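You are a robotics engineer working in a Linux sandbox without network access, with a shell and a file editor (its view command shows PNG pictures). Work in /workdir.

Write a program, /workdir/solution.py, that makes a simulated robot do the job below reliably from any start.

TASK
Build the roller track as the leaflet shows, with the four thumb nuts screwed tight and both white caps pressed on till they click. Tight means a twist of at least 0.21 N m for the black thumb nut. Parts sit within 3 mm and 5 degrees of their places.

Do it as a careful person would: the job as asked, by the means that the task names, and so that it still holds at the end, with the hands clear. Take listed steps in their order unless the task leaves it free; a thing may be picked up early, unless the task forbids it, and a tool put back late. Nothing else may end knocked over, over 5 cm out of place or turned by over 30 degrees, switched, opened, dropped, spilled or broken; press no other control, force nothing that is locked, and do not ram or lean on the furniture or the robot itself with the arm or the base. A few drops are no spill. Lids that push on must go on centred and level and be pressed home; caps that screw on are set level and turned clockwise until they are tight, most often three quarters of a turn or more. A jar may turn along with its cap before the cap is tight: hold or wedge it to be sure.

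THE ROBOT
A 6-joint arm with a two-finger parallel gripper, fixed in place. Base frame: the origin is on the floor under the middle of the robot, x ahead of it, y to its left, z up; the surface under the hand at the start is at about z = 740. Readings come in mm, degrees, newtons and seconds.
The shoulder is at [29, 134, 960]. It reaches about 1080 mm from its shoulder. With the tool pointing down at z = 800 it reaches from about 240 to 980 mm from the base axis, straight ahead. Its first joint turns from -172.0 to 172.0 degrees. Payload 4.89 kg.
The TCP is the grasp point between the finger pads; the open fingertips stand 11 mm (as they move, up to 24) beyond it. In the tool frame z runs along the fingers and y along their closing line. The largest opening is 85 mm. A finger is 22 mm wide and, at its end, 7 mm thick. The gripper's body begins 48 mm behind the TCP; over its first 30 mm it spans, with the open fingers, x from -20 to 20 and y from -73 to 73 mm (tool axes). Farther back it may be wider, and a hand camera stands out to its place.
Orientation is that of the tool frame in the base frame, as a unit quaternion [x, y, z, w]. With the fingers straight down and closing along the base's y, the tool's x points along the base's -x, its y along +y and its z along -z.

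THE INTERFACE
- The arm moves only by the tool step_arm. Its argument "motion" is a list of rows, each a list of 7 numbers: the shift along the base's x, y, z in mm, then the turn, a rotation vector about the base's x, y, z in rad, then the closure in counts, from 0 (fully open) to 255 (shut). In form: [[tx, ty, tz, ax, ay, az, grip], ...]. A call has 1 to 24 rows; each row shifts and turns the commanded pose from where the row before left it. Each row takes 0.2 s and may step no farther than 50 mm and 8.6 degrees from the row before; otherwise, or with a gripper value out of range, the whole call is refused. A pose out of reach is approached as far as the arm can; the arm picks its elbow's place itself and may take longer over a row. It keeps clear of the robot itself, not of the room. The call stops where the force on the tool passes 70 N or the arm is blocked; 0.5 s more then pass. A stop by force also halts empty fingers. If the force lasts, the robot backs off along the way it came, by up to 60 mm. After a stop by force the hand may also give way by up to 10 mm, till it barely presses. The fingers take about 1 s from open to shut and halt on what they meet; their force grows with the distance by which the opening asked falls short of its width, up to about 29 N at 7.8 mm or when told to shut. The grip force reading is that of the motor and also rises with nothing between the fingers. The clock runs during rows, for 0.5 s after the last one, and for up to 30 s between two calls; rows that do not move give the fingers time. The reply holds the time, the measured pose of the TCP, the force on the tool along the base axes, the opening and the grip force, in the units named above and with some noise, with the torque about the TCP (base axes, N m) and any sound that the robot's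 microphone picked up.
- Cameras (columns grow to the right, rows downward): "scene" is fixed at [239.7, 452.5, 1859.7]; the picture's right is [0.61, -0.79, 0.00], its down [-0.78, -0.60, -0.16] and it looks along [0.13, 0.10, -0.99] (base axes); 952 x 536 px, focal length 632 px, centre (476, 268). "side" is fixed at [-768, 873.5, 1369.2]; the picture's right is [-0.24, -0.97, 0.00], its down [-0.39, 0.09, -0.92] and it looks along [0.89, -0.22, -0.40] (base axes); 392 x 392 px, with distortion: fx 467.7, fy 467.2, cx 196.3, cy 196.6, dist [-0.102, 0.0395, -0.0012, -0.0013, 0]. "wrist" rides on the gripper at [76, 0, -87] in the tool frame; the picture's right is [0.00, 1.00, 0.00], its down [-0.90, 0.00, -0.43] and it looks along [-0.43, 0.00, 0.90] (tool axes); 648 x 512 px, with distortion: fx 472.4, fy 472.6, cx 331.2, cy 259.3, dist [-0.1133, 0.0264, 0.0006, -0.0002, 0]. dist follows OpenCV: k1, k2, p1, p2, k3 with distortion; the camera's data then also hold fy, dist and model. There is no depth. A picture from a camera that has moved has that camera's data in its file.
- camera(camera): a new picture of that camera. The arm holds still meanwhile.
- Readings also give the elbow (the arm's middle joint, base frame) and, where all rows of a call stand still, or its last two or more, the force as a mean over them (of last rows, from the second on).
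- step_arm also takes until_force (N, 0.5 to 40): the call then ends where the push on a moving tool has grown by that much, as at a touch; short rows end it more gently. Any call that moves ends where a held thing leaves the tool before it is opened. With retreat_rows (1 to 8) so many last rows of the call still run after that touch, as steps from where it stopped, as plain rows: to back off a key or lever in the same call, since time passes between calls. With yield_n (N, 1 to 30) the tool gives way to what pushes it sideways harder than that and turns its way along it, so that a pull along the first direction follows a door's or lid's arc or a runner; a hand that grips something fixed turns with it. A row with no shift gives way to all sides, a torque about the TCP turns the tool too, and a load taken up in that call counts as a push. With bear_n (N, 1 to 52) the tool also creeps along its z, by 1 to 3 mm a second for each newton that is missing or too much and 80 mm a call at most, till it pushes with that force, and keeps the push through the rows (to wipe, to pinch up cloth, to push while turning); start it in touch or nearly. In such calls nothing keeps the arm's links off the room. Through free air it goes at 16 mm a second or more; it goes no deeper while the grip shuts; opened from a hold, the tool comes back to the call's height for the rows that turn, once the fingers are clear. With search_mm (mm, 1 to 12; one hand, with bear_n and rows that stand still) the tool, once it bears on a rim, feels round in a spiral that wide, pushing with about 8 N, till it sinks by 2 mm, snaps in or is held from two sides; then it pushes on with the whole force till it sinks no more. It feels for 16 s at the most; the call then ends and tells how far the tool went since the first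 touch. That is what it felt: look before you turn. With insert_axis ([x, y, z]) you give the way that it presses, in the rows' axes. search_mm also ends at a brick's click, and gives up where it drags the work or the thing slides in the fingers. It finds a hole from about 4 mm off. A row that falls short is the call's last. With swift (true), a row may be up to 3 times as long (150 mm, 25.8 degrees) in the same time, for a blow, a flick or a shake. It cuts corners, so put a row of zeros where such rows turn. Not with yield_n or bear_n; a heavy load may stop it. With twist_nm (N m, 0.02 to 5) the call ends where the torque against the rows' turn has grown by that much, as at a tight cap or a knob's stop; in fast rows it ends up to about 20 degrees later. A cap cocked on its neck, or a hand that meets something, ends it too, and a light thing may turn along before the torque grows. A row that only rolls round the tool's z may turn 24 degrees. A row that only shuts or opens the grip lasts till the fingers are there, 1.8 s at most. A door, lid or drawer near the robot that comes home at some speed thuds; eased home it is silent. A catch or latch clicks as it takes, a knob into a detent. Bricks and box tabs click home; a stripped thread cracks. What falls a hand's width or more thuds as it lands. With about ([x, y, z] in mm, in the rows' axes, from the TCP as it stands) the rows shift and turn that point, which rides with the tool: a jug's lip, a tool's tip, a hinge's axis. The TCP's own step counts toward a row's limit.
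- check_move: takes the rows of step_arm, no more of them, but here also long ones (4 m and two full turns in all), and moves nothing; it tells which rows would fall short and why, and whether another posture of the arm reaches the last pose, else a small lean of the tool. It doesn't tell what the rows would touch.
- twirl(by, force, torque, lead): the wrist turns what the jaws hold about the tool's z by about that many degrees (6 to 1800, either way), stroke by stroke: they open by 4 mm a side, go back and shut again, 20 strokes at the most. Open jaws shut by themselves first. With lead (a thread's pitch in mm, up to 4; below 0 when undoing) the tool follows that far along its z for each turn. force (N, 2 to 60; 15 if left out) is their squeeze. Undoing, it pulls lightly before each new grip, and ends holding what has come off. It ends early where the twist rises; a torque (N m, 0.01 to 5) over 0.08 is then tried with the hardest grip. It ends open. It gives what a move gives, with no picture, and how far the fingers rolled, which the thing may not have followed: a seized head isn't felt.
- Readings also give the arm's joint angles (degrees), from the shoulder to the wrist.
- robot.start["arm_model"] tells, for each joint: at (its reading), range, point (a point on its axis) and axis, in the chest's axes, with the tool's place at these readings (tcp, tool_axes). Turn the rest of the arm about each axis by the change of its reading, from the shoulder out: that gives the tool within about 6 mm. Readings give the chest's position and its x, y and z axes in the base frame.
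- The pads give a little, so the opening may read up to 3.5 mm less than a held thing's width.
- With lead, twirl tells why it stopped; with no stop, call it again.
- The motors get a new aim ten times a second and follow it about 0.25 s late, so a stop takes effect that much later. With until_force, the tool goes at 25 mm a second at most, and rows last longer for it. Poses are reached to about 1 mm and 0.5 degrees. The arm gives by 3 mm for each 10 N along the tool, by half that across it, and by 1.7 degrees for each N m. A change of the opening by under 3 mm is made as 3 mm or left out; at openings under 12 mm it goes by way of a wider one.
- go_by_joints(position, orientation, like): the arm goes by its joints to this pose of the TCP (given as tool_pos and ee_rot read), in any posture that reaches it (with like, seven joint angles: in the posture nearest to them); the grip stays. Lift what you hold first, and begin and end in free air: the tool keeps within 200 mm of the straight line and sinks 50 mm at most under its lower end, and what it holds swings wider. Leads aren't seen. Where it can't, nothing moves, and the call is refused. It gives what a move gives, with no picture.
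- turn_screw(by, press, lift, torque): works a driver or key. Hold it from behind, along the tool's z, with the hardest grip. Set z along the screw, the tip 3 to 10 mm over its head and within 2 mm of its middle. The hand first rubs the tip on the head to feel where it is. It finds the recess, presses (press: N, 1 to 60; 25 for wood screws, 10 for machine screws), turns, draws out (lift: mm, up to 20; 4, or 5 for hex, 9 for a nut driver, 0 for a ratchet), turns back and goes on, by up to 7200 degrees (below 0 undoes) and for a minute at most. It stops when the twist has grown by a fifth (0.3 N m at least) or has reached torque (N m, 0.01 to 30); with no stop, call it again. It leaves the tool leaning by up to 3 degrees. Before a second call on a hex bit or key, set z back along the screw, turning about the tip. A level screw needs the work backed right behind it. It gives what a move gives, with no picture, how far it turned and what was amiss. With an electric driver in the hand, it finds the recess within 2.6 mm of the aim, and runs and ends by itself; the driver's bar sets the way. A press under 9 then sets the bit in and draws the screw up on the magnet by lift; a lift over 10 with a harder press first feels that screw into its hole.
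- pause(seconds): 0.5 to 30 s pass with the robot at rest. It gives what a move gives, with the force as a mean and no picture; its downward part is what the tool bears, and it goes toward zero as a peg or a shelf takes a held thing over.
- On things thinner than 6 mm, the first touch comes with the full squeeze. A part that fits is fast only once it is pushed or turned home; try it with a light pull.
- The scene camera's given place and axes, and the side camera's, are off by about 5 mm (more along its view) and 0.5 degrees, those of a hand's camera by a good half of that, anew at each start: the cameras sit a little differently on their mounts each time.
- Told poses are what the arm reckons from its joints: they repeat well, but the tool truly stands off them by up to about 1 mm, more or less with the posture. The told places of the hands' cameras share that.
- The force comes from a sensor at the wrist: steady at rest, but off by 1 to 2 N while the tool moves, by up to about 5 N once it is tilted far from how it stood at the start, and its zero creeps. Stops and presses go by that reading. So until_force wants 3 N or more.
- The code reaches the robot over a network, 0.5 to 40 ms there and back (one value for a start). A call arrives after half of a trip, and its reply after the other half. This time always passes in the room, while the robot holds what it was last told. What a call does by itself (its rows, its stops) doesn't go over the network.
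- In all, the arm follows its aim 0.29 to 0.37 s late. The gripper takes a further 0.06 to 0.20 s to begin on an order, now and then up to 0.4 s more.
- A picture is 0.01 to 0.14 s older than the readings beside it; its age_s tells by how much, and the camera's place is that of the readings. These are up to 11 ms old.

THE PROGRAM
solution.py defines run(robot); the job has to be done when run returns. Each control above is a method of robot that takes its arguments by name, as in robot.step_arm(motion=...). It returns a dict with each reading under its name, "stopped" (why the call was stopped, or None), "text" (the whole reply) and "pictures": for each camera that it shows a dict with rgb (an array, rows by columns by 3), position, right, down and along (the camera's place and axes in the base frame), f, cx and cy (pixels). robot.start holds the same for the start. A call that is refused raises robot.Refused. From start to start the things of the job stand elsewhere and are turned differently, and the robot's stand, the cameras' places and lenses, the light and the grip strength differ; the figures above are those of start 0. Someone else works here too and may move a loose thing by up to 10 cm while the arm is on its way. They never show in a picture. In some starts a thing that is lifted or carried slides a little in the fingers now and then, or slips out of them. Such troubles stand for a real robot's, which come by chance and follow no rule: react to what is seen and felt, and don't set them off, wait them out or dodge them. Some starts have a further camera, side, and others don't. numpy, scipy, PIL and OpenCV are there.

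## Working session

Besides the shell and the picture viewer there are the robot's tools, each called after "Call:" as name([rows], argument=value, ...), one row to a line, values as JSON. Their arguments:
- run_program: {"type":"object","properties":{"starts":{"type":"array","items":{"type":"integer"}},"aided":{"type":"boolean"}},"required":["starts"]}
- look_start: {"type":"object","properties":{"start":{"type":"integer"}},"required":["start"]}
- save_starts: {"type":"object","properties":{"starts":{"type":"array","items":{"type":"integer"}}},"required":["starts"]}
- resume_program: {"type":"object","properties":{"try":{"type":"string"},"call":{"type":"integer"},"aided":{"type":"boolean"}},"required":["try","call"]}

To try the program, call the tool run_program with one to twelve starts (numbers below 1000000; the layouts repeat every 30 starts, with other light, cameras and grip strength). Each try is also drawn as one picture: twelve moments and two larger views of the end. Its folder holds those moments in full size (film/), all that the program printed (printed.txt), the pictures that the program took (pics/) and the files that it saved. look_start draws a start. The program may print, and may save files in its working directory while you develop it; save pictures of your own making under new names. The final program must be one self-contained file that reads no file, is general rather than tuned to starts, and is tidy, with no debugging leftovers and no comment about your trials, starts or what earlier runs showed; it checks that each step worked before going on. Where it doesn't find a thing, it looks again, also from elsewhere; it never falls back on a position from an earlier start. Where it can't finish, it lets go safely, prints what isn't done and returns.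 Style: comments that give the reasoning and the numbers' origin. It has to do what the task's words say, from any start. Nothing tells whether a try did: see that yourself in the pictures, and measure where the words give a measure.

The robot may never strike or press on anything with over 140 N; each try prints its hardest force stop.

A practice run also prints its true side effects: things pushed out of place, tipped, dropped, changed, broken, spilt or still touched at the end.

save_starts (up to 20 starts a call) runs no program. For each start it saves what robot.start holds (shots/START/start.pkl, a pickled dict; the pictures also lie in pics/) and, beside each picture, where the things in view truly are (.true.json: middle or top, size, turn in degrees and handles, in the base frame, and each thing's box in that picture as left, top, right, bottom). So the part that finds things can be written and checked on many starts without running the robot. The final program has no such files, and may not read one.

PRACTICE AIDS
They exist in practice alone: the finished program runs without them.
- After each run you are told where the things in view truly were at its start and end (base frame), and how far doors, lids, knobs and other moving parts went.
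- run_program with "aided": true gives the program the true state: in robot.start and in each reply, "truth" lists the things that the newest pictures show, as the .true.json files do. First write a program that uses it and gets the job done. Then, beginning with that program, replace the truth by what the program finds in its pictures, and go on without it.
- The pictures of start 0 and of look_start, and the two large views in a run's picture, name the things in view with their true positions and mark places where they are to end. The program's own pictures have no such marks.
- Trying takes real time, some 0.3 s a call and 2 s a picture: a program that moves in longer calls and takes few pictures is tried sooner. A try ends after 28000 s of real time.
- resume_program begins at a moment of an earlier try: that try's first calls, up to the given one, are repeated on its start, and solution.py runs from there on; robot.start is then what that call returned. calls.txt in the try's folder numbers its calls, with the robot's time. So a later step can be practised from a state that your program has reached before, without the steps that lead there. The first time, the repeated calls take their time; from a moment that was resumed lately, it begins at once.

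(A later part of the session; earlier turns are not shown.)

Call:
run_program(starts=[10,11,12,13,14,15,16,17,18,19], aided=true)

```text
start 10: the program ran to its end; ended at 169 s after 90 calls; force stops 0; side effects: none; picture: runs/019_start10/film.png
truly, at the start (base frame, mm): notched rail middle [235.0, 688.0, 764.0], turned -135.0 degrees; guide bar middle [161.0, 769.0, 760.0], turned 45.0 degrees; notched rail middle [197.0, 727.0, 764.0], turned 45.0 degrees; guide bar middle [122.0, 808.0, 760.0], turned 45.0 degrees; track roller middle [510.0, 220.0, 766.0], turned 45.0 degrees; track roller middle [549.0, 259.0, 766.0], turned 45.0 degrees; track roller middle [588.0, 298.0, 766.0], turned 45.0 degrees; track roller middle [627.0, 337.0, 766.0], turned 45.0 degrees; track roller middle [665.0, 375.0, 766.0], turned 45.0 degrees; track roller middle [704.0, 414.0, 766.0], turned 45.0 degrees; end stop middle [286.0, 455.0, 775.0], turned 46.0 degrees; black thumb nut middle [225.0, 578.0, 760.0], turned -45.0 degrees; black thumb nut middle [159.0, 504.0, 755.0], turned 134.0 degrees; black thumb nut middle [253.0, 542.0, 760.0], turned 41.0 degrees; black thumb nut middle [256.0, 412.0, 750.0], turned 149.0 degrees; pin cap middle [381.0, 330.0, 760.0], turned 30.0 degrees
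truly, at the end (base frame, mm): notched rail middle [235.0, 688.0, 764.0], turned -135.0 degrees; guide bar middle [161.0, 769.0, 760.0], turned 45.0 degrees; notched rail middle [197.0, 727.0, 764.0], turned 45.0 degrees; guide bar middle [122.0, 808.0, 760.0], turned 45.0 degrees; track roller middle [510.0, 220.0, 766.0], turned 45.0 degrees; track roller middle [549.0, 259.0, 766.0], turned 45.0 degrees; track roller middle [588.0, 298.0, 766.0], turned 45.0 degrees; track roller middle [627.0, 337.0, 766.0], turned 45.0 degrees; track roller middle [665.0, 375.0, 766.0], turned 45.0 degrees; track roller middle [704.0, 414.0, 766.0], turned 45.0 degrees; end stop middle [286.0, 455.0, 775.0], turned 46.0 degrees; black thumb nut middle [225.0, 578.0, 760.0], turned -45.0 degrees; black thumb nut middle [159.0, 504.0, 755.0], turned 134.0 degrees; black thumb nut middle [253.0, 542.0, 760.0], turned 41.0 degrees; black thumb nut middle [256.0, 412.0, 750.0], turned 149.0 degrees; pin cap middle [381.0, 330.0, 760.0], turned 30.0 degrees
[2, 2, 1, 6, 3, 2]

start 11: the program ran to its end; ended at 182 s after 95 calls; force stops 0; side effects: none; picture: runs/019_start11/film.png
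truly, at the start (base frame, mm): notched rail middle [377.0, 759.0, 764.0], turned -135.0 degrees; guide bar middle [303.0, 840.0, 760.0], turned 45.0 degrees; notched rail middle [338.0, 798.0, 764.0], turned 45.0 degrees; guide bar middle [285.0, 962.0, 760.0], turned 23.0 degrees; track roller middle [651.0, 291.0, 766.0], turned 45.0 degrees; track roller middle [690.0, 330.0, 766.0], turned 45.0 degrees; track roller middle [729.0, 368.0, 766.0], turned 45.0 degrees; track roller middle [768.0, 407.0, 766.0], turned 45.0 degrees; track roller middle [807.0, 446.0, 766.0], turned 45.0 degrees; track roller middle [846.0, 485.0, 766.0], turned 45.0 degrees; end stop middle [518.0, 395.0, 775.0], turned 124.0 degrees; black thumb nut middle [425.0, 479.0, 760.0], turned -112.0 degrees; black thumb nut middle [405.0, 562.0, 760.0], turned 74.0 degrees; black thumb nut middle [288.0, 594.0, 754.0], turned 180.0 degrees; black thumb nut middle [580.0, 387.0, 760.0], turned 134.0 degrees; pin cap middle [504.0, 438.0, 760.0], turned -131.0 degrees
truly, at the end (base frame, mm): notched rail middle [377.0, 759.0, 764.0], turned -135.0 degrees; guide bar middle [303.0, 840.0, 760.0], turned 45.0 degrees; notched rail middle [338.0, 798.0, 764.0], turned 45.0 degrees; guide bar middle [285.0, 962.0, 760.0], turned 22.0 degrees; track roller middle [651.0, 291.0, 766.0], turned 45.0 degrees; track roller middle [690.0, 330.0, 766.0], turned 45.0 degrees; track roller middle [729.0, 368.0, 766.0], turned 45.0 degrees; track roller middle [768.0, 407.0, 766.0], turned 45.0 degrees; track roller middle [807.0, 446.0, 766.0], turned 45.0 degrees; track roller middle [846.0, 485.0, 766.0], turned 45.0 degrees; end stop middle [518.0, 395.0, 775.0], turned 125.0 degrees; black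 thumb nut middle [425.0, 479.0, 760.0], turned -112.0 degrees; black thumb nut middle [405.0, 562.0, 760.0], turned 74.0 degrees; black thumb nut middle [288.0, 594.0, 754.0], turned 180.0 degrees; black thumb nut middle [580.0, 387.0, 760.0], turned 134.0 degrees; pin cap middle [504.0, 438.0, 760.0], turned -131.0 degrees
bad roller
[2, 2, 1, 6, 4, 2]

start 12: the program ran to its end; ended at 173 s after 94 calls; force stops 0; side effects: none; picture: runs/019_start12/film.png
truly, at the start (base frame, mm): notched rail middle [342.0, 723.0, 764.0], turned -135.0 degrees; guide bar middle [267.0, 805.0, 760.0], turned 45.0 degrees; notched rail middle [303.0, 762.0, 764.0], turned 45.0 degrees; guide bar middle [223.0, 912.0, 759.0], turned 16.0 degrees; track roller middle [616.0, 255.0, 766.0], turned 45.0 degrees; track roller middle [655.0, 294.0, 766.0], turned 45.0 degrees; track roller middle [694.0, 333.0, 766.0], turned 45.0 degrees; track roller middle [733.0, 372.0, 766.0], turned 45.0 degrees; track roller middle [771.0, 411.0, 766.0], turned 45.0 degrees; track roller middle [810.0, 450.0, 766.0], turned 45.0 degrees; end stop middle [511.0, 426.0, 775.0], turned 45.0 degrees; black thumb nut middle [273.0, 570.0, 760.0], turned 107.0 degrees; black thumb nut middle [295.0, 515.0, 751.0], turned 142.0 degrees; black thumb nut middle [369.0, 501.0, 760.0], turned 95.0 degrees; black thumb nut middle [450.0, 501.0, 760.0], turned -81.0 degrees; pin cap middle [382.0, 560.0, 760.0], turned 57.0 degrees
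truly, at the end (base frame, mm): notched rail middle [342.0, 723.0, 764.0], turned -135.0 degrees; guide bar middle [267.0, 805.0, 760.0], turned 45.0 degrees; notched rail middle [303.0, 762.0, 764.0], turned 45.0 degrees; guide bar middle [223.0, 912.0, 759.0], turned 16.0 degrees; track roller middle [616.0, 255.0, 766.0], turned 45.0 degrees; track roller middle [655.0, 294.0, 766.0], turned 45.0 degrees; track roller middle [694.0, 333.0, 766.0], turned 45.0 degrees; track roller middle [733.0, 372.0, 766.0], turned 45.0 degrees; track roller middle [771.0, 411.0, 766.0], turned 45.0 degrees; track roller middle [810.0, 450.0, 766.0], turned 45.0 degrees; end stop middle [511.0, 426.0, 775.0], turned 45.0 degrees; black thumb nut middle [273.0, 570.0, 760.0], turned 107.0 degrees; black thumb nut middle [295.0, 515.0, 751.0], turned 142.0 degrees; black thumb nut middle [369.0, 501.0, 760.0], turned 95.0 degrees; black thumb nut middle [450.0, 501.0, 760.0], turned -81.0 degrees; pin cap middle [382.0, 560.0, 760.0], turned 57.0 degrees
[2, 2, 1, 6, 4, 2]

start 13: the program ran to its end; ended at 184 s after 96 calls; force stops 0; side effects: none; picture: runs/019_start13/film.png
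truly, at the start (base frame, mm): notched rail middle [306.0, 759.0, 764.0], turned -135.0 degrees; guide bar middle [232.0, 840.0, 760.0], turned 45.0 degrees; notched rail middle [267.0, 798.0, 764.0], turned 45.0 degrees; guide bar middle [193.0, 879.0, 760.0], turned 45.0 degrees; track roller middle [581.0, 291.0, 766.0], turned 45.0 degrees; track roller middle [619.0, 330.0, 766.0], turned 45.0 degrees; track roller middle [658.0, 368.0, 766.0], turned 45.0 degrees; track roller middle [697.0, 407.0, 766.0], turned 45.0 degrees; track roller middle [736.0, 446.0, 766.0], turned 45.0 degrees; track roller middle [775.0, 485.0, 766.0], turned 45.0 degrees; end stop middle [431.0, 424.0, 775.0], turned 137.0 degrees; black thumb nut middle [247.0, 612.0, 760.0], turned 23.0 degrees; black thumb nut middle [273.0, 666.0, 760.0], turned -104.0 degrees; black thumb nut middle [467.0, 392.0, 760.0], turned 52.0 degrees; black thumb nut middle [428.0, 531.0, 760.0], turned 22.0 degrees; pin cap middle [621.0, 489.0, 760.0], turned 5.0 degrees
truly, at the end (base frame, mm): notched rail middle [306.0, 759.0, 764.0], turned -135.0 degrees; guide bar middle [232.0, 840.0, 760.0], turned 45.0 degrees; notched rail middle [267.0, 798.0, 764.0], turned 45.0 degrees; guide bar middle [193.0, 879.0, 760.0], turned 45.0 degrees; track roller middle [581.0, 291.0, 766.0], turned 45.0 degrees; track roller middle [619.0, 330.0, 766.0], turned 45.0 degrees; track roller middle [658.0, 368.0, 766.0], turned 45.0 degrees; track roller middle [697.0, 407.0, 766.0], turned 45.0 degrees; track roller middle [736.0, 446.0, 766.0], turned 45.0 degrees; track roller middle [775.0, 485.0, 766.0], turned 45.0 degrees; end stop middle [431.0, 424.0, 775.0], turned 137.0 degrees; black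 thumb nut middle [247.0, 612.0, 760.0], turned 23.0 degrees; black thumb nut middle [273.0, 666.0, 760.0], turned -104.0 degrees; black thumb nut middle [467.0, 392.0, 760.0], turned 52.0 degrees; black thumb nut middle [428.0, 531.0, 760.0], turned 22.0 degrees; pin cap middle [621.0, 489.0, 760.0], turned 5.0 degrees
[2, 2, 1, 6, 4, 2]

start 14: the program ran to its end; ended at 174 s after 95 calls; force stops 0; side effects: none; picture: runs/019_start14/film.png
truly, at the start (base frame, mm): notched rail middle [306.0, 759.0, 764.0], turned -135.0 degrees; guide bar middle [232.0, 840.0, 760.0], turned 45.0 degrees; notched rail middle [267.0, 798.0, 764.0], turned 45.0 degrees; guide bar middle [117.0, 869.0, 760.0], turned -151.0 degrees; track roller middle [581.0, 291.0, 766.0], turned 45.0 degrees; track roller middle [619.0, 330.0, 766.0], turned 45.0 degrees; track roller middle [658.0, 368.0, 766.0], turned 45.0 degrees; track roller middle [697.0, 407.0, 766.0], turned 45.0 degrees; track roller middle [736.0, 446.0, 766.0], turned 45.0 degrees; track roller middle [775.0, 485.0, 766.0], turned 45.0 degrees; end stop middle [440.0, 470.0, 775.0], turned 164.0 degrees; black thumb nut middle [272.0, 635.0, 760.0], turned -59.0 degrees; black thumb nut middle [224.0, 602.0, 760.0], turned 39.0 degrees; black thumb nut middle [416.0, 535.0, 760.0], turned 70.0 degrees; black thumb nut middle [338.0, 513.0, 760.0], turned 87.0 degrees; pin cap middle [573.0, 461.0, 760.0], turned -14.0 degrees
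truly, at the end (base frame, mm): notched rail middle [306.0, 759.0, 764.0], turned -135.0 degrees; guide bar middle [232.0, 840.0, 760.0], turned 45.0 degrees; notched rail middle [267.0, 798.0, 764.0], turned 45.0 degrees; guide bar middle [117.0, 869.0, 760.0], turned -151.0 degrees; track roller middle [581.0, 291.0, 766.0], turned 45.0 degrees; track roller middle [619.0, 330.0, 766.0], turned 45.0 degrees; track roller middle [658.0, 368.0, 766.0], turned 45.0 degrees; track roller middle [697.0, 407.0, 766.0], turned 45.0 degrees; track roller middle [736.0, 446.0, 766.0], turned 45.0 degrees; track roller middle [775.0, 485.0, 766.0], turned 45.0 degrees; end stop middle [440.0, 470.0, 775.0], turned 164.0 degrees; black thumb nut middle [272.0, 635.0, 760.0], turned -59.0 degrees; black thumb nut middle [224.0, 602.0, 760.0], turned 39.0 degrees; black thumb nut middle [416.0, 535.0, 760.0], turned 70.0 degrees; black thumb nut middle [338.0, 513.0, 760.0], turned 87.0 degrees; pin cap middle [573.0, 461.0, 760.0], turned -14.0 degrees
[2, 2, 1, 6, 4, 2]

start 15: the program ran to its end; ended at 183 s after 96 calls; force stops 0; side effects: none; picture: runs/019_start15/film.png
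truly, at the start (base frame, mm): notched rail middle [342.0, 723.0, 764.0], turned -135.0 degrees; guide bar middle [221.0, 939.0, 755.0], turned -124.0 degrees; notched rail middle [303.0, 762.0, 764.0], turned 45.0 degrees; guide bar middle [289.0, 807.0, 760.0], turned 45.0 degrees; track roller middle [616.0, 255.0, 766.0], turned 45.0 degrees; track roller middle [655.0, 294.0, 766.0], turned 45.0 degrees; track roller middle [694.0, 333.0, 766.0], turned 45.0 degrees; track roller middle [733.0, 372.0, 766.0], turned 45.0 degrees; track roller middle [771.0, 411.0, 766.0], turned 45.0 degrees; track roller middle [810.0, 450.0, 766.0], turned 45.0 degrees; end stop middle [503.0, 380.0, 775.0], turned -44.0 degrees; black thumb nut middle [432.0, 435.0, 760.0], turned 123.0 degrees; black thumb nut middle [284.0, 550.0, 760.0], turned -114.0 degrees; black thumb nut middle [469.0, 476.0, 760.0], turned -177.0 degrees; black thumb nut middle [371.0, 462.0, 760.0], turned 65.0 degrees; pin cap middle [339.0, 533.0, 760.0], turned 155.0 degrees
truly, at the end (base frame, mm): notched rail middle [342.0, 723.0, 764.0], turned -135.0 degrees; guide bar middle [221.0, 939.0, 755.0], turned -124.0 degrees; notched rail middle [303.0, 762.0, 764.0], turned 45.0 degrees; guide bar middle [289.0, 807.0, 760.0], turned 45.0 degrees; track roller middle [616.0, 255.0, 766.0], turned 45.0 degrees; track roller middle [655.0, 294.0, 766.0], turned 45.0 degrees; track roller middle [694.0, 333.0, 766.0], turned 45.0 degrees; track roller middle [733.0, 372.0, 766.0], turned 45.0 degrees; track roller middle [771.0, 411.0, 766.0], turned 45.0 degrees; track roller middle [810.0, 450.0, 766.0], turned 45.0 degrees; end stop middle [503.0, 380.0, 775.0], turned -44.0 degrees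; black thumb nut middle [432.0, 435.0, 760.0], turned 123.0 degrees; black thumb nut middle [284.0, 550.0, 760.0], turned -114.0 degrees; black thumb nut middle [469.0, 476.0, 760.0], turned -177.0 degrees; black thumb nut middle [371.0, 462.0, 760.0], turned 65.0 degrees; pin cap middle [339.0, 533.0, 760.0], turned 155.0 degrees
bad cap
[2, 2, 1, 6, 4, 2]

start 16: the program ran to its end; ended at 175 s after 95 calls; force stops 0; side effects: none; picture: runs/019_start16/film.png
truly, at the start (base frame, mm): notched rail middle [271.0, 723.0, 764.0], turned -135.0 degrees; guide bar middle [73.0, 871.0, 749.0], turned -129.0 degrees; notched rail middle [232.0, 762.0, 764.0], turned 45.0 degrees; guide bar middle [145.0, 786.0, 760.0], turned -117.0 degrees; track roller middle [545.0, 255.0, 766.0], turned 45.0 degrees; track roller middle [584.0, 294.0, 766.0], turned 45.0 degrees; track roller middle [623.0, 333.0, 766.0], turned 45.0 degrees; track roller middle [662.0, 372.0, 766.0], turned 45.0 degrees; track roller middle [701.0, 411.0, 766.0], turned 45.0 degrees; track roller middle [740.0, 450.0, 766.0], turned 45.0 degrees; end stop middle [441.0, 426.0, 775.0], turned 45.0 degrees; black thumb nut middle [276.0, 583.0, 760.0], turned -136.0 degrees; black thumb nut middle [255.0, 524.0, 760.0], turned 80.0 degrees; black thumb nut middle [373.0, 486.0, 760.0], turned -124.0 degrees; black thumb nut middle [203.0, 555.0, 760.0], turned 109.0 degrees; pin cap middle [518.0, 402.0, 760.0], turned -126.0 degrees
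truly, at the end (base frame, mm): notched rail middle [271.0, 723.0, 764.0], turned -135.0 degrees; guide bar middle [73.0, 871.0, 749.0], turned -129.0 degrees; notched rail middle [232.0, 762.0, 764.0], turned 45.0 degrees; guide bar middle [145.0, 786.0, 760.0], turned -117.0 degrees; track roller middle [545.0, 255.0, 766.0], turned 45.0 degrees; track roller middle [584.0, 294.0, 766.0], turned 45.0 degrees; track roller middle [623.0, 333.0, 766.0], turned 45.0 degrees; track roller middle [662.0, 372.0, 766.0], turned 45.0 degrees; track roller middle [701.0, 411.0, 766.0], turned 45.0 degrees; track roller middle [740.0, 450.0, 766.0], turned 45.0 degrees; end stop middle [441.0, 426.0, 775.0], turned 45.0 degrees; black thumb nut middle [276.0, 583.0, 760.0], turned -136.0 degrees; black thumb nut middle [255.0, 524.0, 760.0], turned 80.0 degrees; black thumb nut middle [373.0, 486.0, 760.0], turned -124.0 degrees; black thumb nut middle [203.0, 555.0, 760.0], turned 109.0 degrees; pin cap middle [518.0, 402.0, 760.0], turned -126.0 degrees
[2, 2, 1, 6, 4, 2]

start 17: the program ran to its end; ended at 176 s after 95 calls; force stops 0; side effects: none; picture: runs/019_start17/film.png
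truly, at the start (base frame, mm): notched rail middle [377.0, 759.0, 764.0], turned -135.0 degrees; guide bar middle [303.0, 840.0, 760.0], turned 45.0 degrees; notched rail middle [338.0, 798.0, 764.0], turned 45.0 degrees; guide bar middle [190.0, 932.0, 756.0], turned -96.0 degrees; track roller middle [651.0, 291.0, 766.0], turned 45.0 degrees; track roller middle [690.0, 330.0, 766.0], turned 45.0 degrees; track roller middle [729.0, 368.0, 766.0], turned 45.0 degrees; track roller middle [768.0, 407.0, 766.0], turned 45.0 degrees; track roller middle [807.0, 446.0, 766.0], turned 45.0 degrees; track roller middle [846.0, 485.0, 766.0], turned 45.0 degrees; end stop middle [438.0, 590.0, 775.0], turned 40.0 degrees; black thumb nut middle [366.0, 649.0, 760.0], turned -45.0 degrees; black thumb nut middle [538.0, 405.0, 760.0], turned 135.0 degrees; black thumb nut middle [402.0, 530.0, 760.0], turned -64.0 degrees; black thumb nut middle [317.0, 614.0, 760.0], turned 110.0 degrees; pin cap middle [450.0, 487.0, 760.0], turned 99.0 degrees
truly, at the end (base frame, mm): notched rail middle [377.0, 759.0, 764.0], turned -135.0 degrees; guide bar middle [303.0, 840.0, 760.0], turned 45.0 degrees; notched rail middle [338.0, 798.0, 764.0], turned 45.0 degrees; guide bar middle [190.0, 932.0, 756.0], turned -96.0 degrees; track roller middle [651.0, 291.0, 766.0], turned 45.0 degrees; track roller middle [690.0, 330.0, 766.0], turned 45.0 degrees; track roller middle [729.0, 368.0, 766.0], turned 45.0 degrees; track roller middle [768.0, 407.0, 766.0], turned 45.0 degrees; track roller middle [807.0, 446.0, 766.0], turned 45.0 degrees; track roller middle [846.0, 485.0, 766.0], turned 45.0 degrees; end stop middle [438.0, 590.0, 775.0], turned 40.0 degrees; black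 thumb nut middle [366.0, 649.0, 760.0], turned -45.0 degrees; black thumb nut middle [538.0, 405.0, 760.0], turned 135.0 degrees; black thumb nut middle [402.0, 530.0, 760.0], turned -64.0 degrees; black thumb nut middle [317.0, 614.0, 760.0], turned 110.0 degrees; pin cap middle [450.0, 487.0, 760.0], turned 99.0 degrees
[2, 2, 1, 6, 4, 2]

start 18: the program ran to its end; ended at 174 s after 94 calls; force stops 0; side effects: none; picture: runs/019_start18/film.png
truly, at the start (base frame, mm): notched rail middle [342.0, 723.0, 764.0], turned -135.0 degrees; guide bar middle [267.0, 805.0, 760.0], turned 45.0 degrees; notched rail middle [330.0, 794.0, 764.0], turned 43.0 degrees; guide bar middle [255.0, 911.0, 760.0], turned -151.0 degrees; track roller middle [616.0, 255.0, 766.0], turned 45.0 degrees; track roller middle [655.0, 294.0, 766.0], turned 45.0 degrees; track roller middle [694.0, 333.0, 766.0], turned 45.0 degrees; track roller middle [733.0, 372.0, 766.0], turned 45.0 degrees; track roller middle [771.0, 411.0, 766.0], turned 45.0 degrees; track roller middle [810.0, 450.0, 766.0], turned 45.0 degrees; end stop middle [481.0, 354.0, 775.0], turned -116.0 degrees; black thumb nut middle [293.0, 581.0, 760.0], turned 179.0 degrees; black thumb nut middle [452.0, 493.0, 760.0], turned 170.0 degrees; black thumb nut middle [525.0, 421.0, 760.0], turned -3.0 degrees; black thumb nut middle [385.0, 508.0, 760.0], turned 69.0 degrees; pin cap middle [413.0, 420.0, 760.0], turned -21.0 degrees
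truly, at the end (base frame, mm): notched rail middle [342.0, 723.0, 764.0], turned -135.0 degrees; guide bar middle [267.0, 805.0, 760.0], turned 45.0 degrees; notched rail middle [330.0, 794.0, 764.0], turned 43.0 degrees; guide bar middle [255.0, 911.0, 760.0], turned -151.0 degrees; track roller middle [616.0, 255.0, 766.0], turned 45.0 degrees; track roller middle [655.0, 294.0, 766.0], turned 45.0 degrees; track roller middle [694.0, 333.0, 766.0], turned 45.0 degrees; track roller middle [733.0, 372.0, 766.0], turned 45.0 degrees; track roller middle [771.0, 411.0, 766.0], turned 45.0 degrees; track roller middle [810.0, 450.0, 766.0], turned 45.0 degrees; end stop middle [481.0, 354.0, 775.0], turned -116.0 degrees; black thumb nut middle [293.0, 581.0, 760.0], turned 179.0 degrees; black thumb nut middle [452.0, 493.0, 760.0], turned 170.0 degrees; black thumb nut middle [525.0, 421.0, 760.0], turned -3.0 degrees; black thumb nut middle [385.0, 508.0, 760.0], turned 69.0 degrees; pin cap middle [413.0, 420.0, 760.0], turned -21.0 degrees
[2, 2, 1, 6, 4, 2]

start 19: the program ran to its end; ended at 179 s after 96 calls; force stops 0; side effects: none; picture: runs/019_start19/film.png
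truly, at the start (base frame, mm): notched rail middle [377.0, 688.0, 764.0], turned -135.0 degrees; guide bar middle [298.0, 899.0, 760.0], turned -137.0 degrees; notched rail middle [338.0, 727.0, 764.0], turned 45.0 degrees; guide bar middle [264.0, 808.0, 760.0], turned 45.0 degrees; track roller middle [651.0, 220.0, 766.0], turned 45.0 degrees; track roller middle [690.0, 259.0, 766.0], turned 45.0 degrees; track roller middle [729.0, 298.0, 766.0], turned 45.0 degrees; track roller middle [768.0, 337.0, 766.0], turned 45.0 degrees; track roller middle [807.0, 375.0, 766.0], turned 45.0 degrees; track roller middle [846.0, 414.0, 766.0], turned 45.0 degrees; end stop middle [440.0, 414.0, 775.0], turned 58.0 degrees; black thumb nut middle [366.0, 554.0, 760.0], turned 68.0 degrees; black thumb nut middle [420.0, 515.0, 760.0], turned -108.0 degrees; black thumb nut middle [571.0, 308.0, 760.0], turned -114.0 degrees; black thumb nut middle [474.0, 457.0, 760.0], turned -4.0 degrees; pin cap middle [549.0, 387.0, 760.0], turned -139.0 degrees
truly, at the end (base frame, mm): notched rail middle [377.0, 688.0, 764.0], turned -135.0 degrees; guide bar middle [298.0, 899.0, 760.0], turned -137.0 degrees; notched rail middle [338.0, 727.0, 764.0], turned 45.0 degrees; guide bar middle [264.0, 808.0, 760.0], turned 45.0 degrees; track roller middle [651.0, 220.0, 766.0], turned 45.0 degrees; track roller middle [690.0, 259.0, 766.0], turned 45.0 degrees; track roller middle [729.0, 298.0, 766.0], turned 45.0 degrees; track roller middle [768.0, 337.0, 766.0], turned 45.0 degrees; track roller middle [807.0, 375.0, 766.0], turned 45.0 degrees; track roller middle [846.0, 414.0, 766.0], turned 45.0 degrees; end stop middle [440.0, 414.0, 775.0], turned 58.0 degrees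; black thumb nut middle [366.0, 554.0, 760.0], turned 68.0 degrees; black thumb nut middle [420.0, 515.0, 760.0], turned -108.0 degrees; black thumb nut middle [571.0, 308.0, 760.0], turned -114.0 degrees; black thumb nut middle [474.0, 457.0, 760.0], turned -4.0 degrees; pin cap middle [549.0, 387.0, 760.0], turned -139.0 degrees
[2, 2, 1, 6, 4, 2]
```

Call:
run_program(starts=[20,21,22,23,24,25,26,27,28,29], aided=true)

```text
start 20: the program ran to its end; ended at 184 s after 96 calls; force stops 0; side effects: none; picture: runs/020_start20/film.png
truly, at the start (base frame, mm): notched rail middle [412.0, 723.0, 764.0], turned -135.0 degrees; guide bar middle [338.0, 805.0, 760.0], turned 45.0 degrees; notched rail middle [373.0, 762.0, 764.0], turned 45.0 degrees; guide bar middle [247.0, 849.0, 760.0], turned 44.0 degrees; track roller middle [687.0, 255.0, 766.0], turned 45.0 degrees; track roller middle [726.0, 294.0, 766.0], turned 45.0 degrees; track roller middle [764.0, 333.0, 766.0], turned 45.0 degrees; track roller middle [803.0, 372.0, 766.0], turned 45.0 degrees; track roller middle [842.0, 411.0, 766.0], turned 45.0 degrees; track roller middle [881.0, 450.0, 766.0], turned 45.0 degrees; end stop middle [582.0, 426.0, 775.0], turned 45.0 degrees; black thumb nut middle [416.0, 522.0, 760.0], turned -22.0 degrees; black thumb nut middle [366.0, 561.0, 760.0], turned -119.0 degrees; black thumb nut middle [475.0, 540.0, 760.0], turned -45.0 degrees; black thumb nut middle [689.0, 421.0, 760.0], turned 134.0 degrees; pin cap middle [548.0, 356.0, 760.0], turned 117.0 degrees
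truly, at the end (base frame, mm): notched rail middle [412.0, 723.0, 764.0], turned -135.0 degrees; guide bar middle [338.0, 805.0, 760.0], turned 45.0 degrees; notched rail middle [373.0, 762.0, 764.0], turned 45.0 degrees; guide bar middle [247.0, 849.0, 760.0], turned 44.0 degrees; track roller middle [687.0, 255.0, 766.0], turned 45.0 degrees; track roller middle [726.0, 294.0, 766.0], turned 45.0 degrees; track roller middle [764.0, 333.0, 766.0], turned 45.0 degrees; track roller middle [803.0, 372.0, 766.0], turned 45.0 degrees; track roller middle [842.0, 411.0, 766.0], turned 45.0 degrees; track roller middle [881.0, 450.0, 766.0], turned 45.0 degrees; end stop middle [582.0, 426.0, 775.0], turned 45.0 degrees; black thumb nut middle [416.0, 522.0, 760.0], turned -22.0 degrees; black thumb nut middle [366.0, 561.0, 760.0], turned -119.0 degrees; black thumb nut middle [475.0, 540.0, 760.0], turned -45.0 degrees; black thumb nut middle [689.0, 421.0, 760.0], turned 134.0 degrees; pin cap middle [548.0, 356.0, 760.0], turned 117.0 degrees
[2, 2, 1, 6, 4, 2]

start 21: the program ran to its end; ended at 169 s after 89 calls; force stops 0; side effects: none; picture: runs/020_start21/film.png
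truly, at the start (base frame, mm): notched rail middle [306.0, 759.0, 764.0], turned -135.0 degrees; guide bar middle [232.0, 840.0, 760.0], turned 45.0 degrees; notched rail middle [267.0, 798.0, 764.0], turned 45.0 degrees; guide bar middle [161.0, 962.0, 757.0], turned 89.0 degrees; track roller middle [581.0, 291.0, 766.0], turned 45.0 degrees; track roller middle [619.0, 330.0, 766.0], turned 45.0 degrees; track roller middle [658.0, 368.0, 766.0], turned 45.0 degrees; track roller middle [697.0, 407.0, 766.0], turned 45.0 degrees; track roller middle [736.0, 446.0, 766.0], turned 45.0 degrees; track roller middle [775.0, 485.0, 766.0], turned 45.0 degrees; end stop middle [340.0, 585.0, 775.0], turned 72.0 degrees; black thumb nut middle [264.0, 645.0, 760.0], turned 39.0 degrees; black thumb nut middle [252.0, 554.0, 755.0], turned 137.0 degrees; black thumb nut middle [351.0, 486.0, 760.0], turned 26.0 degrees; black thumb nut middle [416.0, 508.0, 760.0], turned -134.0 degrees; pin cap middle [466.0, 408.0, 760.0], turned -105.0 degrees
truly, at the end (base frame, mm): notched rail middle [306.0, 759.0, 764.0], turned -135.0 degrees; guide bar middle [232.0, 840.0, 760.0], turned 45.0 degrees; notched rail middle [267.0, 798.0, 764.0], turned 45.0 degrees; guide bar middle [161.0, 962.0, 757.0], turned 89.0 degrees; track roller middle [581.0, 291.0, 766.0], turned 45.0 degrees; track roller middle [619.0, 330.0, 766.0], turned 45.0 degrees; track roller middle [658.0, 368.0, 766.0], turned 45.0 degrees; track roller middle [697.0, 407.0, 766.0], turned 45.0 degrees; track roller middle [736.0, 446.0, 766.0], turned 45.0 degrees; track roller middle [775.0, 485.0, 766.0], turned 45.0 degrees; end stop middle [340.0, 585.0, 775.0], turned 72.0 degrees; black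 thumb nut middle [264.0, 645.0, 760.0], turned 39.0 degrees; black thumb nut middle [252.0, 554.0, 755.0], turned 137.0 degrees; black thumb nut middle [351.0, 486.0, 760.0], turned 26.0 degrees; black thumb nut middle [416.0, 508.0, 760.0], turned -134.0 degrees; pin cap middle [466.0, 408.0, 760.0], turned -105.0 degrees
[2, 2, 1, 6, 3, 2]

start 22: the program ran to its end; ended at 177 s after 95 calls; force stops 0; side effects: none; picture: runs/020_start22/film.png
truly, at the start (base frame, mm): notched rail middle [306.0, 759.0, 764.0], turned -135.0 degrees; guide bar middle [232.0, 840.0, 760.0], turned 45.0 degrees; notched rail middle [267.0, 798.0, 764.0], turned 45.0 degrees; guide bar middle [134.0, 893.0, 759.0], turned -112.0 degrees; track roller middle [581.0, 291.0, 766.0], turned 45.0 degrees; track roller middle [619.0, 330.0, 766.0], turned 45.0 degrees; track roller middle [658.0, 368.0, 766.0], turned 45.0 degrees; track roller middle [697.0, 407.0, 766.0], turned 45.0 degrees; track roller middle [736.0, 446.0, 766.0], turned 45.0 degrees; track roller middle [775.0, 485.0, 766.0], turned 45.0 degrees; end stop middle [460.0, 424.0, 775.0], turned -72.0 degrees; black thumb nut middle [260.0, 630.0, 760.0], turned 130.0 degrees; black thumb nut middle [337.0, 618.0, 760.0], turned 97.0 degrees; black thumb nut middle [388.0, 568.0, 760.0], turned -48.0 degrees; black thumb nut middle [371.0, 455.0, 760.0], turned 20.0 degrees; pin cap middle [276.0, 552.0, 760.0], turned 10.0 degrees
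truly, at the end (base frame, mm): notched rail middle [306.0, 759.0, 764.0], turned -135.0 degrees; guide bar middle [232.0, 840.0, 760.0], turned 45.0 degrees; notched rail middle [267.0, 798.0, 764.0], turned 45.0 degrees; guide bar middle [134.0, 893.0, 759.0], turned -112.0 degrees; track roller middle [581.0, 291.0, 766.0], turned 45.0 degrees; track roller middle [619.0, 330.0, 766.0], turned 45.0 degrees; track roller middle [658.0, 368.0, 766.0], turned 45.0 degrees; track roller middle [697.0, 407.0, 766.0], turned 45.0 degrees; track roller middle [736.0, 446.0, 766.0], turned 45.0 degrees; track roller middle [775.0, 485.0, 766.0], turned 45.0 degrees; end stop middle [460.0, 424.0, 775.0], turned -72.0 degrees; black thumb nut middle [260.0, 630.0, 760.0], turned 130.0 degrees; black thumb nut middle [337.0, 618.0, 760.0], turned 97.0 degrees; black thumb nut middle [388.0, 568.0, 760.0], turned -48.0 degrees; black thumb nut middle [371.0, 455.0, 760.0], turned 20.0 degrees; pin cap middle [276.0, 552.0, 760.0], turned 10.0 degrees
[2, 2, 1, 6, 4, 2]

start 23: the program ran to its end; ended at 181 s after 98 calls; force stops 0; side effects: none; picture: runs/020_start23/film.png
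truly, at the start (base frame, mm): notched rail middle [306.0, 688.0, 764.0], turned -135.0 degrees; guide bar middle [221.0, 742.0, 760.0], turned -132.0 degrees; notched rail middle [267.0, 727.0, 764.0], turned 45.0 degrees; guide bar middle [250.0, 882.0, 760.0], turned -132.0 degrees; track roller middle [581.0, 220.0, 766.0], turned 45.0 degrees; track roller middle [619.0, 259.0, 766.0], turned 45.0 degrees; track roller middle [658.0, 298.0, 766.0], turned 45.0 degrees; track roller middle [697.0, 337.0, 766.0], turned 45.0 degrees; track roller middle [736.0, 375.0, 766.0], turned 45.0 degrees; track roller middle [775.0, 414.0, 766.0], turned 45.0 degrees; end stop middle [250.0, 527.0, 775.0], turned 146.0 degrees; black thumb nut middle [421.0, 448.0, 760.0], turned -140.0 degrees; black thumb nut middle [313.0, 472.0, 760.0], turned 15.0 degrees; black thumb nut middle [369.0, 505.0, 760.0], turned -45.0 degrees; black thumb nut middle [349.0, 407.0, 760.0], turned -33.0 degrees; pin cap middle [509.0, 318.0, 760.0], turned 46.0 degrees
truly, at the end (base frame, mm): notched rail middle [306.0, 688.0, 764.0], turned -135.0 degrees; guide bar middle [221.0, 742.0, 760.0], turned -132.0 degrees; notched rail middle [267.0, 727.0, 764.0], turned 45.0 degrees; guide bar middle [250.0, 882.0, 760.0], turned -132.0 degrees; track roller middle [581.0, 220.0, 766.0], turned 45.0 degrees; track roller middle [619.0, 259.0, 766.0], turned 45.0 degrees; track roller middle [658.0, 298.0, 766.0], turned 45.0 degrees; track roller middle [697.0, 337.0, 766.0], turned 45.0 degrees; track roller middle [736.0, 375.0, 766.0], turned 45.0 degrees; track roller middle [775.0, 414.0, 766.0], turned 45.0 degrees; end stop middle [250.0, 527.0, 775.0], turned 146.0 degrees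; black thumb nut middle [421.0, 448.0, 760.0], turned -140.0 degrees; black thumb nut middle [313.0, 472.0, 760.0], turned 15.0 degrees; black thumb nut middle [369.0, 505.0, 760.0], turned -45.0 degrees; black thumb nut middle [349.0, 407.0, 760.0], turned -33.0 degrees; pin cap middle [509.0, 318.0, 760.0], turned 46.0 degrees
[2, 2, 1, 6, 4, 2]

start 24: the program ran to its end; ended at 178 s after 97 calls; force stops 0; side effects: none; picture: runs/020_start24/film.png
truly, at the start (base frame, mm): notched rail middle [412.0, 723.0, 764.0], turned -135.0 degrees; guide bar middle [400.0, 852.0, 760.0], turned 43.0 degrees; notched rail middle [373.0, 762.0, 764.0], turned 45.0 degrees; guide bar middle [305.0, 942.0, 757.0], turned -118.0 degrees; track roller middle [687.0, 255.0, 766.0], turned 45.0 degrees; track roller middle [726.0, 294.0, 766.0], turned 45.0 degrees; track roller middle [764.0, 333.0, 766.0], turned 45.0 degrees; track roller middle [803.0, 372.0, 766.0], turned 45.0 degrees; track roller middle [842.0, 411.0, 766.0], turned 45.0 degrees; track roller middle [881.0, 450.0, 766.0], turned 45.0 degrees; end stop middle [582.0, 426.0, 775.0], turned 45.0 degrees; black thumb nut middle [508.0, 508.0, 760.0], turned -43.0 degrees; black thumb nut middle [374.0, 568.0, 760.0], turned -159.0 degrees; black thumb nut middle [457.0, 425.0, 753.0], turned 127.0 degrees; black thumb nut middle [515.0, 438.0, 760.0], turned -45.0 degrees; pin cap middle [607.0, 339.0, 760.0], turned -154.0 degrees
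truly, at the end (base frame, mm): notched rail middle [412.0, 723.0, 764.0], turned -135.0 degrees; guide bar middle [400.0, 852.0, 760.0], turned 43.0 degrees; notched rail middle [373.0, 762.0, 764.0], turned 45.0 degrees; guide bar middle [305.0, 942.0, 757.0], turned -118.0 degrees; track roller middle [687.0, 255.0, 766.0], turned 45.0 degrees; track roller middle [726.0, 294.0, 766.0], turned 45.0 degrees; track roller middle [764.0, 333.0, 766.0], turned 45.0 degrees; track roller middle [803.0, 372.0, 766.0], turned 45.0 degrees; track roller middle [842.0, 411.0, 766.0], turned 45.0 degrees; track roller middle [881.0, 450.0, 766.0], turned 45.0 degrees; end stop middle [582.0, 426.0, 775.0], turned 45.0 degrees; black thumb nut middle [508.0, 508.0, 760.0], turned -43.0 degrees; black thumb nut middle [374.0, 568.0, 760.0], turned -159.0 degrees; black thumb nut middle [457.0, 425.0, 753.0], turned 127.0 degrees; black thumb nut middle [515.0, 438.0, 760.0], turned -45.0 degrees; pin cap middle [607.0, 339.0, 760.0], turned -154.0 degrees
[2, 2, 1, 6, 4, 2]

start 25: the program ran to its end; ended at 186 s after 99 calls; force stops 0; side effects: none; picture: runs/020_start25/film.png
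truly, at the start (base frame, mm): notched rail middle [377.0, 759.0, 764.0], turned -135.0 degrees; guide bar middle [303.0, 840.0, 760.0], turned 45.0 degrees; notched rail middle [338.0, 798.0, 764.0], turned 45.0 degrees; guide bar middle [271.0, 968.0, 757.0], turned 35.0 degrees; track roller middle [651.0, 291.0, 766.0], turned 45.0 degrees; track roller middle [690.0, 330.0, 766.0], turned 45.0 degrees; track roller middle [729.0, 368.0, 766.0], turned 45.0 degrees; track roller middle [768.0, 407.0, 766.0], turned 45.0 degrees; track roller middle [807.0, 446.0, 766.0], turned 45.0 degrees; track roller middle [846.0, 485.0, 766.0], turned 45.0 degrees; end stop middle [547.0, 462.0, 775.0], turned 45.0 degrees; black thumb nut middle [420.0, 460.0, 750.0], turned 94.0 degrees; black thumb nut middle [375.0, 557.0, 760.0], turned -69.0 degrees; black thumb nut middle [461.0, 420.0, 751.0], turned 9.0 degrees; black thumb nut middle [286.0, 597.0, 754.0], turned 161.0 degrees; pin cap middle [629.0, 445.0, 760.0], turned 75.0 degrees
truly, at the end (base frame, mm): notched rail middle [377.0, 759.0, 764.0], turned -135.0 degrees; guide bar middle [303.0, 840.0, 760.0], turned 45.0 degrees; notched rail middle [338.0, 798.0, 764.0], turned 45.0 degrees; guide bar middle [271.0, 968.0, 757.0], turned 35.0 degrees; track roller middle [651.0, 291.0, 766.0], turned 45.0 degrees; track roller middle [690.0, 330.0, 766.0], turned 45.0 degrees; track roller middle [729.0, 368.0, 766.0], turned 45.0 degrees; track roller middle [768.0, 407.0, 766.0], turned 45.0 degrees; track roller middle [807.0, 446.0, 766.0], turned 45.0 degrees; track roller middle [846.0, 485.0, 766.0], turned 45.0 degrees; end stop middle [547.0, 462.0, 775.0], turned 45.0 degrees; black thumb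 nut middle [420.0, 460.0, 750.0], turned 94.0 degrees; black thumb nut middle [375.0, 557.0, 760.0], turned -69.0 degrees; black thumb nut middle [461.0, 420.0, 751.0], turned 9.0 degrees; black thumb nut middle [286.0, 597.0, 754.0], turned 161.0 degrees; pin cap middle [629.0, 445.0, 760.0], turned 75.0 degrees
bad roller
[2, 2, 1, 6, 4, 2]

start 26: the program ran to its end; ended at 175 s after 94 calls; force stops 0; side effects: none; picture: runs/020_start26/film.png
truly, at the start (base frame, mm): notched rail middle [200.0, 723.0, 764.0], turned -135.0 degrees; guide bar middle [126.0, 805.0, 760.0], turned 45.0 degrees; notched rail middle [161.0, 762.0, 764.0], turned 45.0 degrees; guide bar middle [70.0, 893.0, 760.0], turned -150.0 degrees; track roller middle [474.0, 255.0, 766.0], turned 45.0 degrees; track roller middle [513.0, 294.0, 766.0], turned 45.0 degrees; track roller middle [552.0, 333.0, 766.0], turned 45.0 degrees; track roller middle [591.0, 372.0, 766.0], turned 45.0 degrees; track roller middle [630.0, 411.0, 766.0], turned 45.0 degrees; track roller middle [669.0, 450.0, 766.0], turned 45.0 degrees; end stop middle [398.0, 408.0, 775.0], turned 70.0 degrees; black thumb nut middle [206.0, 478.0, 760.0], turned 25.0 degrees; black thumb nut middle [255.0, 414.0, 753.0], turned -135.0 degrees; black thumb nut middle [157.0, 549.0, 760.0], turned 61.0 degrees; black thumb nut middle [170.0, 632.0, 760.0], turned 40.0 degrees; pin cap middle [253.0, 519.0, 760.0], turned -49.0 degrees
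truly, at the end (base frame, mm): notched rail middle [200.0, 723.0, 764.0], turned -135.0 degrees; guide bar middle [126.0, 805.0, 760.0], turned 45.0 degrees; notched rail middle [161.0, 762.0, 764.0], turned 45.0 degrees; guide bar middle [70.0, 893.0, 760.0], turned -149.0 degrees; track roller middle [474.0, 255.0, 766.0], turned 45.0 degrees; track roller middle [513.0, 294.0, 766.0], turned 45.0 degrees; track roller middle [552.0, 333.0, 766.0], turned 45.0 degrees; track roller middle [591.0, 372.0, 766.0], turned 45.0 degrees; track roller middle [630.0, 411.0, 766.0], turned 45.0 degrees; track roller middle [669.0, 450.0, 766.0], turned 45.0 degrees; end stop middle [398.0, 408.0, 775.0], turned 70.0 degrees; black thumb nut middle [206.0, 478.0, 760.0], turned 25.0 degrees; black thumb nut middle [255.0, 414.0, 753.0], turned -135.0 degrees; black thumb nut middle [157.0, 549.0, 760.0], turned 61.0 degrees; black thumb nut middle [170.0, 632.0, 760.0], turned 40.0 degrees; pin cap middle [253.0, 519.0, 760.0], turned -49.0 degrees
[2, 2, 1, 6, 4, 2]

start 27: the program ran to its end; ended at 178 s after 96 calls; force stops 0; side effects: none; picture: runs/020_start27/film.png
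truly, at the start (base frame, mm): notched rail middle [252.0, 631.0, 764.0], turned 45.0 degrees; guide bar middle [197.0, 734.0, 760.0], turned 45.0 degrees; notched rail middle [232.0, 692.0, 764.0], turned 45.0 degrees; guide bar middle [158.0, 773.0, 760.0], turned 45.0 degrees; track roller middle [545.0, 185.0, 766.0], turned 45.0 degrees; track roller middle [584.0, 223.0, 766.0], turned 45.0 degrees; track roller middle [623.0, 262.0, 766.0], turned 45.0 degrees; track roller middle [662.0, 301.0, 766.0], turned 45.0 degrees; track roller middle [701.0, 340.0, 766.0], turned 45.0 degrees; track roller middle [740.0, 379.0, 766.0], turned 45.0 degrees; end stop middle [436.0, 363.0, 775.0], turned 42.0 degrees; black thumb nut middle [313.0, 351.0, 750.0], turned 53.0 degrees; black thumb nut middle [211.0, 503.0, 760.0], turned 92.0 degrees; black thumb nut middle [285.0, 418.0, 760.0], turned -52.0 degrees; black thumb nut middle [358.0, 429.0, 760.0], turned 20.0 degrees; pin cap middle [470.0, 275.0, 760.0], turned 58.0 degrees
truly, at the end (base frame, mm): notched rail middle [252.0, 631.0, 764.0], turned 45.0 degrees; guide bar middle [197.0, 734.0, 760.0], turned 45.0 degrees; notched rail middle [232.0, 692.0, 764.0], turned 45.0 degrees; guide bar middle [158.0, 773.0, 760.0], turned 45.0 degrees; track roller middle [545.0, 185.0, 766.0], turned 45.0 degrees; track roller middle [584.0, 223.0, 766.0], turned 45.0 degrees; track roller middle [623.0, 262.0, 766.0], turned 45.0 degrees; track roller middle [662.0, 301.0, 766.0], turned 45.0 degrees; track roller middle [701.0, 340.0, 766.0], turned 45.0 degrees; track roller middle [740.0, 379.0, 766.0], turned 45.0 degrees; end stop middle [436.0, 363.0, 775.0], turned 42.0 degrees; black thumb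 nut middle [313.0, 351.0, 750.0], turned 53.0 degrees; black thumb nut middle [211.0, 503.0, 760.0], turned 92.0 degrees; black thumb nut middle [285.0, 418.0, 760.0], turned -52.0 degrees; black thumb nut middle [358.0, 429.0, 760.0], turned 20.0 degrees; pin cap middle [470.0, 275.0, 760.0], turned 58.0 degrees
[2, 2, 1, 6, 4, 2]

start 28: the program ran to its end; ended at 181 s after 96 calls; force stops 0; side effects: none; picture: runs/020_start28/film.png
truly, at the start (base frame, mm): notched rail middle [306.0, 688.0, 764.0], turned -135.0 degrees; guide bar middle [232.0, 769.0, 760.0], turned 45.0 degrees; notched rail middle [267.0, 727.0, 764.0], turned 45.0 degrees; guide bar middle [96.0, 824.0, 757.0], turned 81.0 degrees; track roller middle [581.0, 220.0, 766.0], turned 45.0 degrees; track roller middle [619.0, 259.0, 766.0], turned 45.0 degrees; track roller middle [658.0, 298.0, 766.0], turned 45.0 degrees; track roller middle [697.0, 337.0, 766.0], turned 45.0 degrees; track roller middle [736.0, 375.0, 766.0], turned 45.0 degrees; track roller middle [775.0, 414.0, 766.0], turned 45.0 degrees; end stop middle [445.0, 392.0, 775.0], turned 31.0 degrees; black thumb nut middle [352.0, 511.0, 760.0], turned -136.0 degrees; black thumb nut middle [284.0, 491.0, 760.0], turned -29.0 degrees; black thumb nut middle [239.0, 547.0, 760.0], turned 138.0 degrees; black thumb nut middle [508.0, 339.0, 760.0], turned -178.0 degrees; pin cap middle [608.0, 420.0, 760.0], turned -32.0 degrees
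truly, at the end (base frame, mm): notched rail middle [306.0, 688.0, 764.0], turned -135.0 degrees; guide bar middle [232.0, 769.0, 760.0], turned 45.0 degrees; notched rail middle [267.0, 727.0, 764.0], turned 45.0 degrees; guide bar middle [96.0, 824.0, 757.0], turned 81.0 degrees; track roller middle [581.0, 220.0, 766.0], turned 45.0 degrees; track roller middle [619.0, 259.0, 766.0], turned 45.0 degrees; track roller middle [658.0, 298.0, 766.0], turned 45.0 degrees; track roller middle [697.0, 337.0, 766.0], turned 45.0 degrees; track roller middle [736.0, 375.0, 766.0], turned 45.0 degrees; track roller middle [775.0, 414.0, 766.0], turned 45.0 degrees; end stop middle [445.0, 392.0, 775.0], turned 31.0 degrees; black thumb nut middle [352.0, 511.0, 760.0], turned -136.0 degrees; black thumb nut middle [284.0, 491.0, 760.0], turned -29.0 degrees; black thumb nut middle [239.0, 547.0, 760.0], turned 138.0 degrees; black thumb nut middle [508.0, 339.0, 760.0], turned -178.0 degrees; pin cap middle [608.0, 420.0, 760.0], turned -32.0 degrees
[2, 2, 1, 6, 4, 2]

start 29: the program ran to its end; ended at 180 s after 95 calls; force stops 0; side effects: none; picture: runs/020_start29/film.png
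truly, at the start (base frame, mm): notched rail middle [306.0, 688.0, 764.0], turned -135.0 degrees; guide bar middle [232.0, 769.0, 760.0], turned 45.0 degrees; notched rail middle [267.0, 727.0, 764.0], turned 45.0 degrees; guide bar middle [204.0, 899.0, 758.0], turned 65.0 degrees; track roller middle [581.0, 220.0, 766.0], turned 45.0 degrees; track roller middle [619.0, 259.0, 766.0], turned 45.0 degrees; track roller middle [658.0, 298.0, 766.0], turned 45.0 degrees; track roller middle [697.0, 337.0, 766.0], turned 45.0 degrees; track roller middle [736.0, 375.0, 766.0], turned 45.0 degrees; track roller middle [775.0, 414.0, 766.0], turned 45.0 degrees; end stop middle [425.0, 433.0, 775.0], turned -144.0 degrees; black thumb nut middle [324.0, 556.0, 760.0], turned 11.0 degrees; black thumb nut middle [332.0, 474.0, 760.0], turned 165.0 degrees; black thumb nut middle [369.0, 505.0, 760.0], turned -45.0 degrees; black thumb nut middle [391.0, 370.0, 760.0], turned 105.0 degrees; pin cap middle [551.0, 361.0, 760.0], turned -173.0 degrees
truly, at the end (base frame, mm): notched rail middle [306.0, 688.0, 764.0], turned -135.0 degrees; guide bar middle [232.0, 769.0, 760.0], turned 45.0 degrees; notched rail middle [267.0, 727.0, 764.0], turned 45.0 degrees; guide bar middle [204.0, 899.0, 758.0], turned 65.0 degrees; track roller middle [581.0, 220.0, 766.0], turned 45.0 degrees; track roller middle [619.0, 259.0, 766.0], turned 45.0 degrees; track roller middle [658.0, 298.0, 766.0], turned 45.0 degrees; track roller middle [697.0, 337.0, 766.0], turned 45.0 degrees; track roller middle [736.0, 375.0, 766.0], turned 45.0 degrees; track roller middle [775.0, 414.0, 766.0], turned 45.0 degrees; end stop middle [425.0, 433.0, 775.0], turned -144.0 degrees;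 black thumb nut middle [324.0, 556.0, 760.0], turned 11.0 degrees; black thumb nut middle [332.0, 474.0, 760.0], turned 165.0 degrees; black thumb nut middle [369.0, 505.0, 760.0], turned -45.0 degrees; black thumb nut middle [391.0, 370.0, 760.0], turned 105.0 degrees; pin cap middle [551.0, 361.0, 760.0], turned -173.0 degrees
[2, 2, 1, 6, 4, 2]
```

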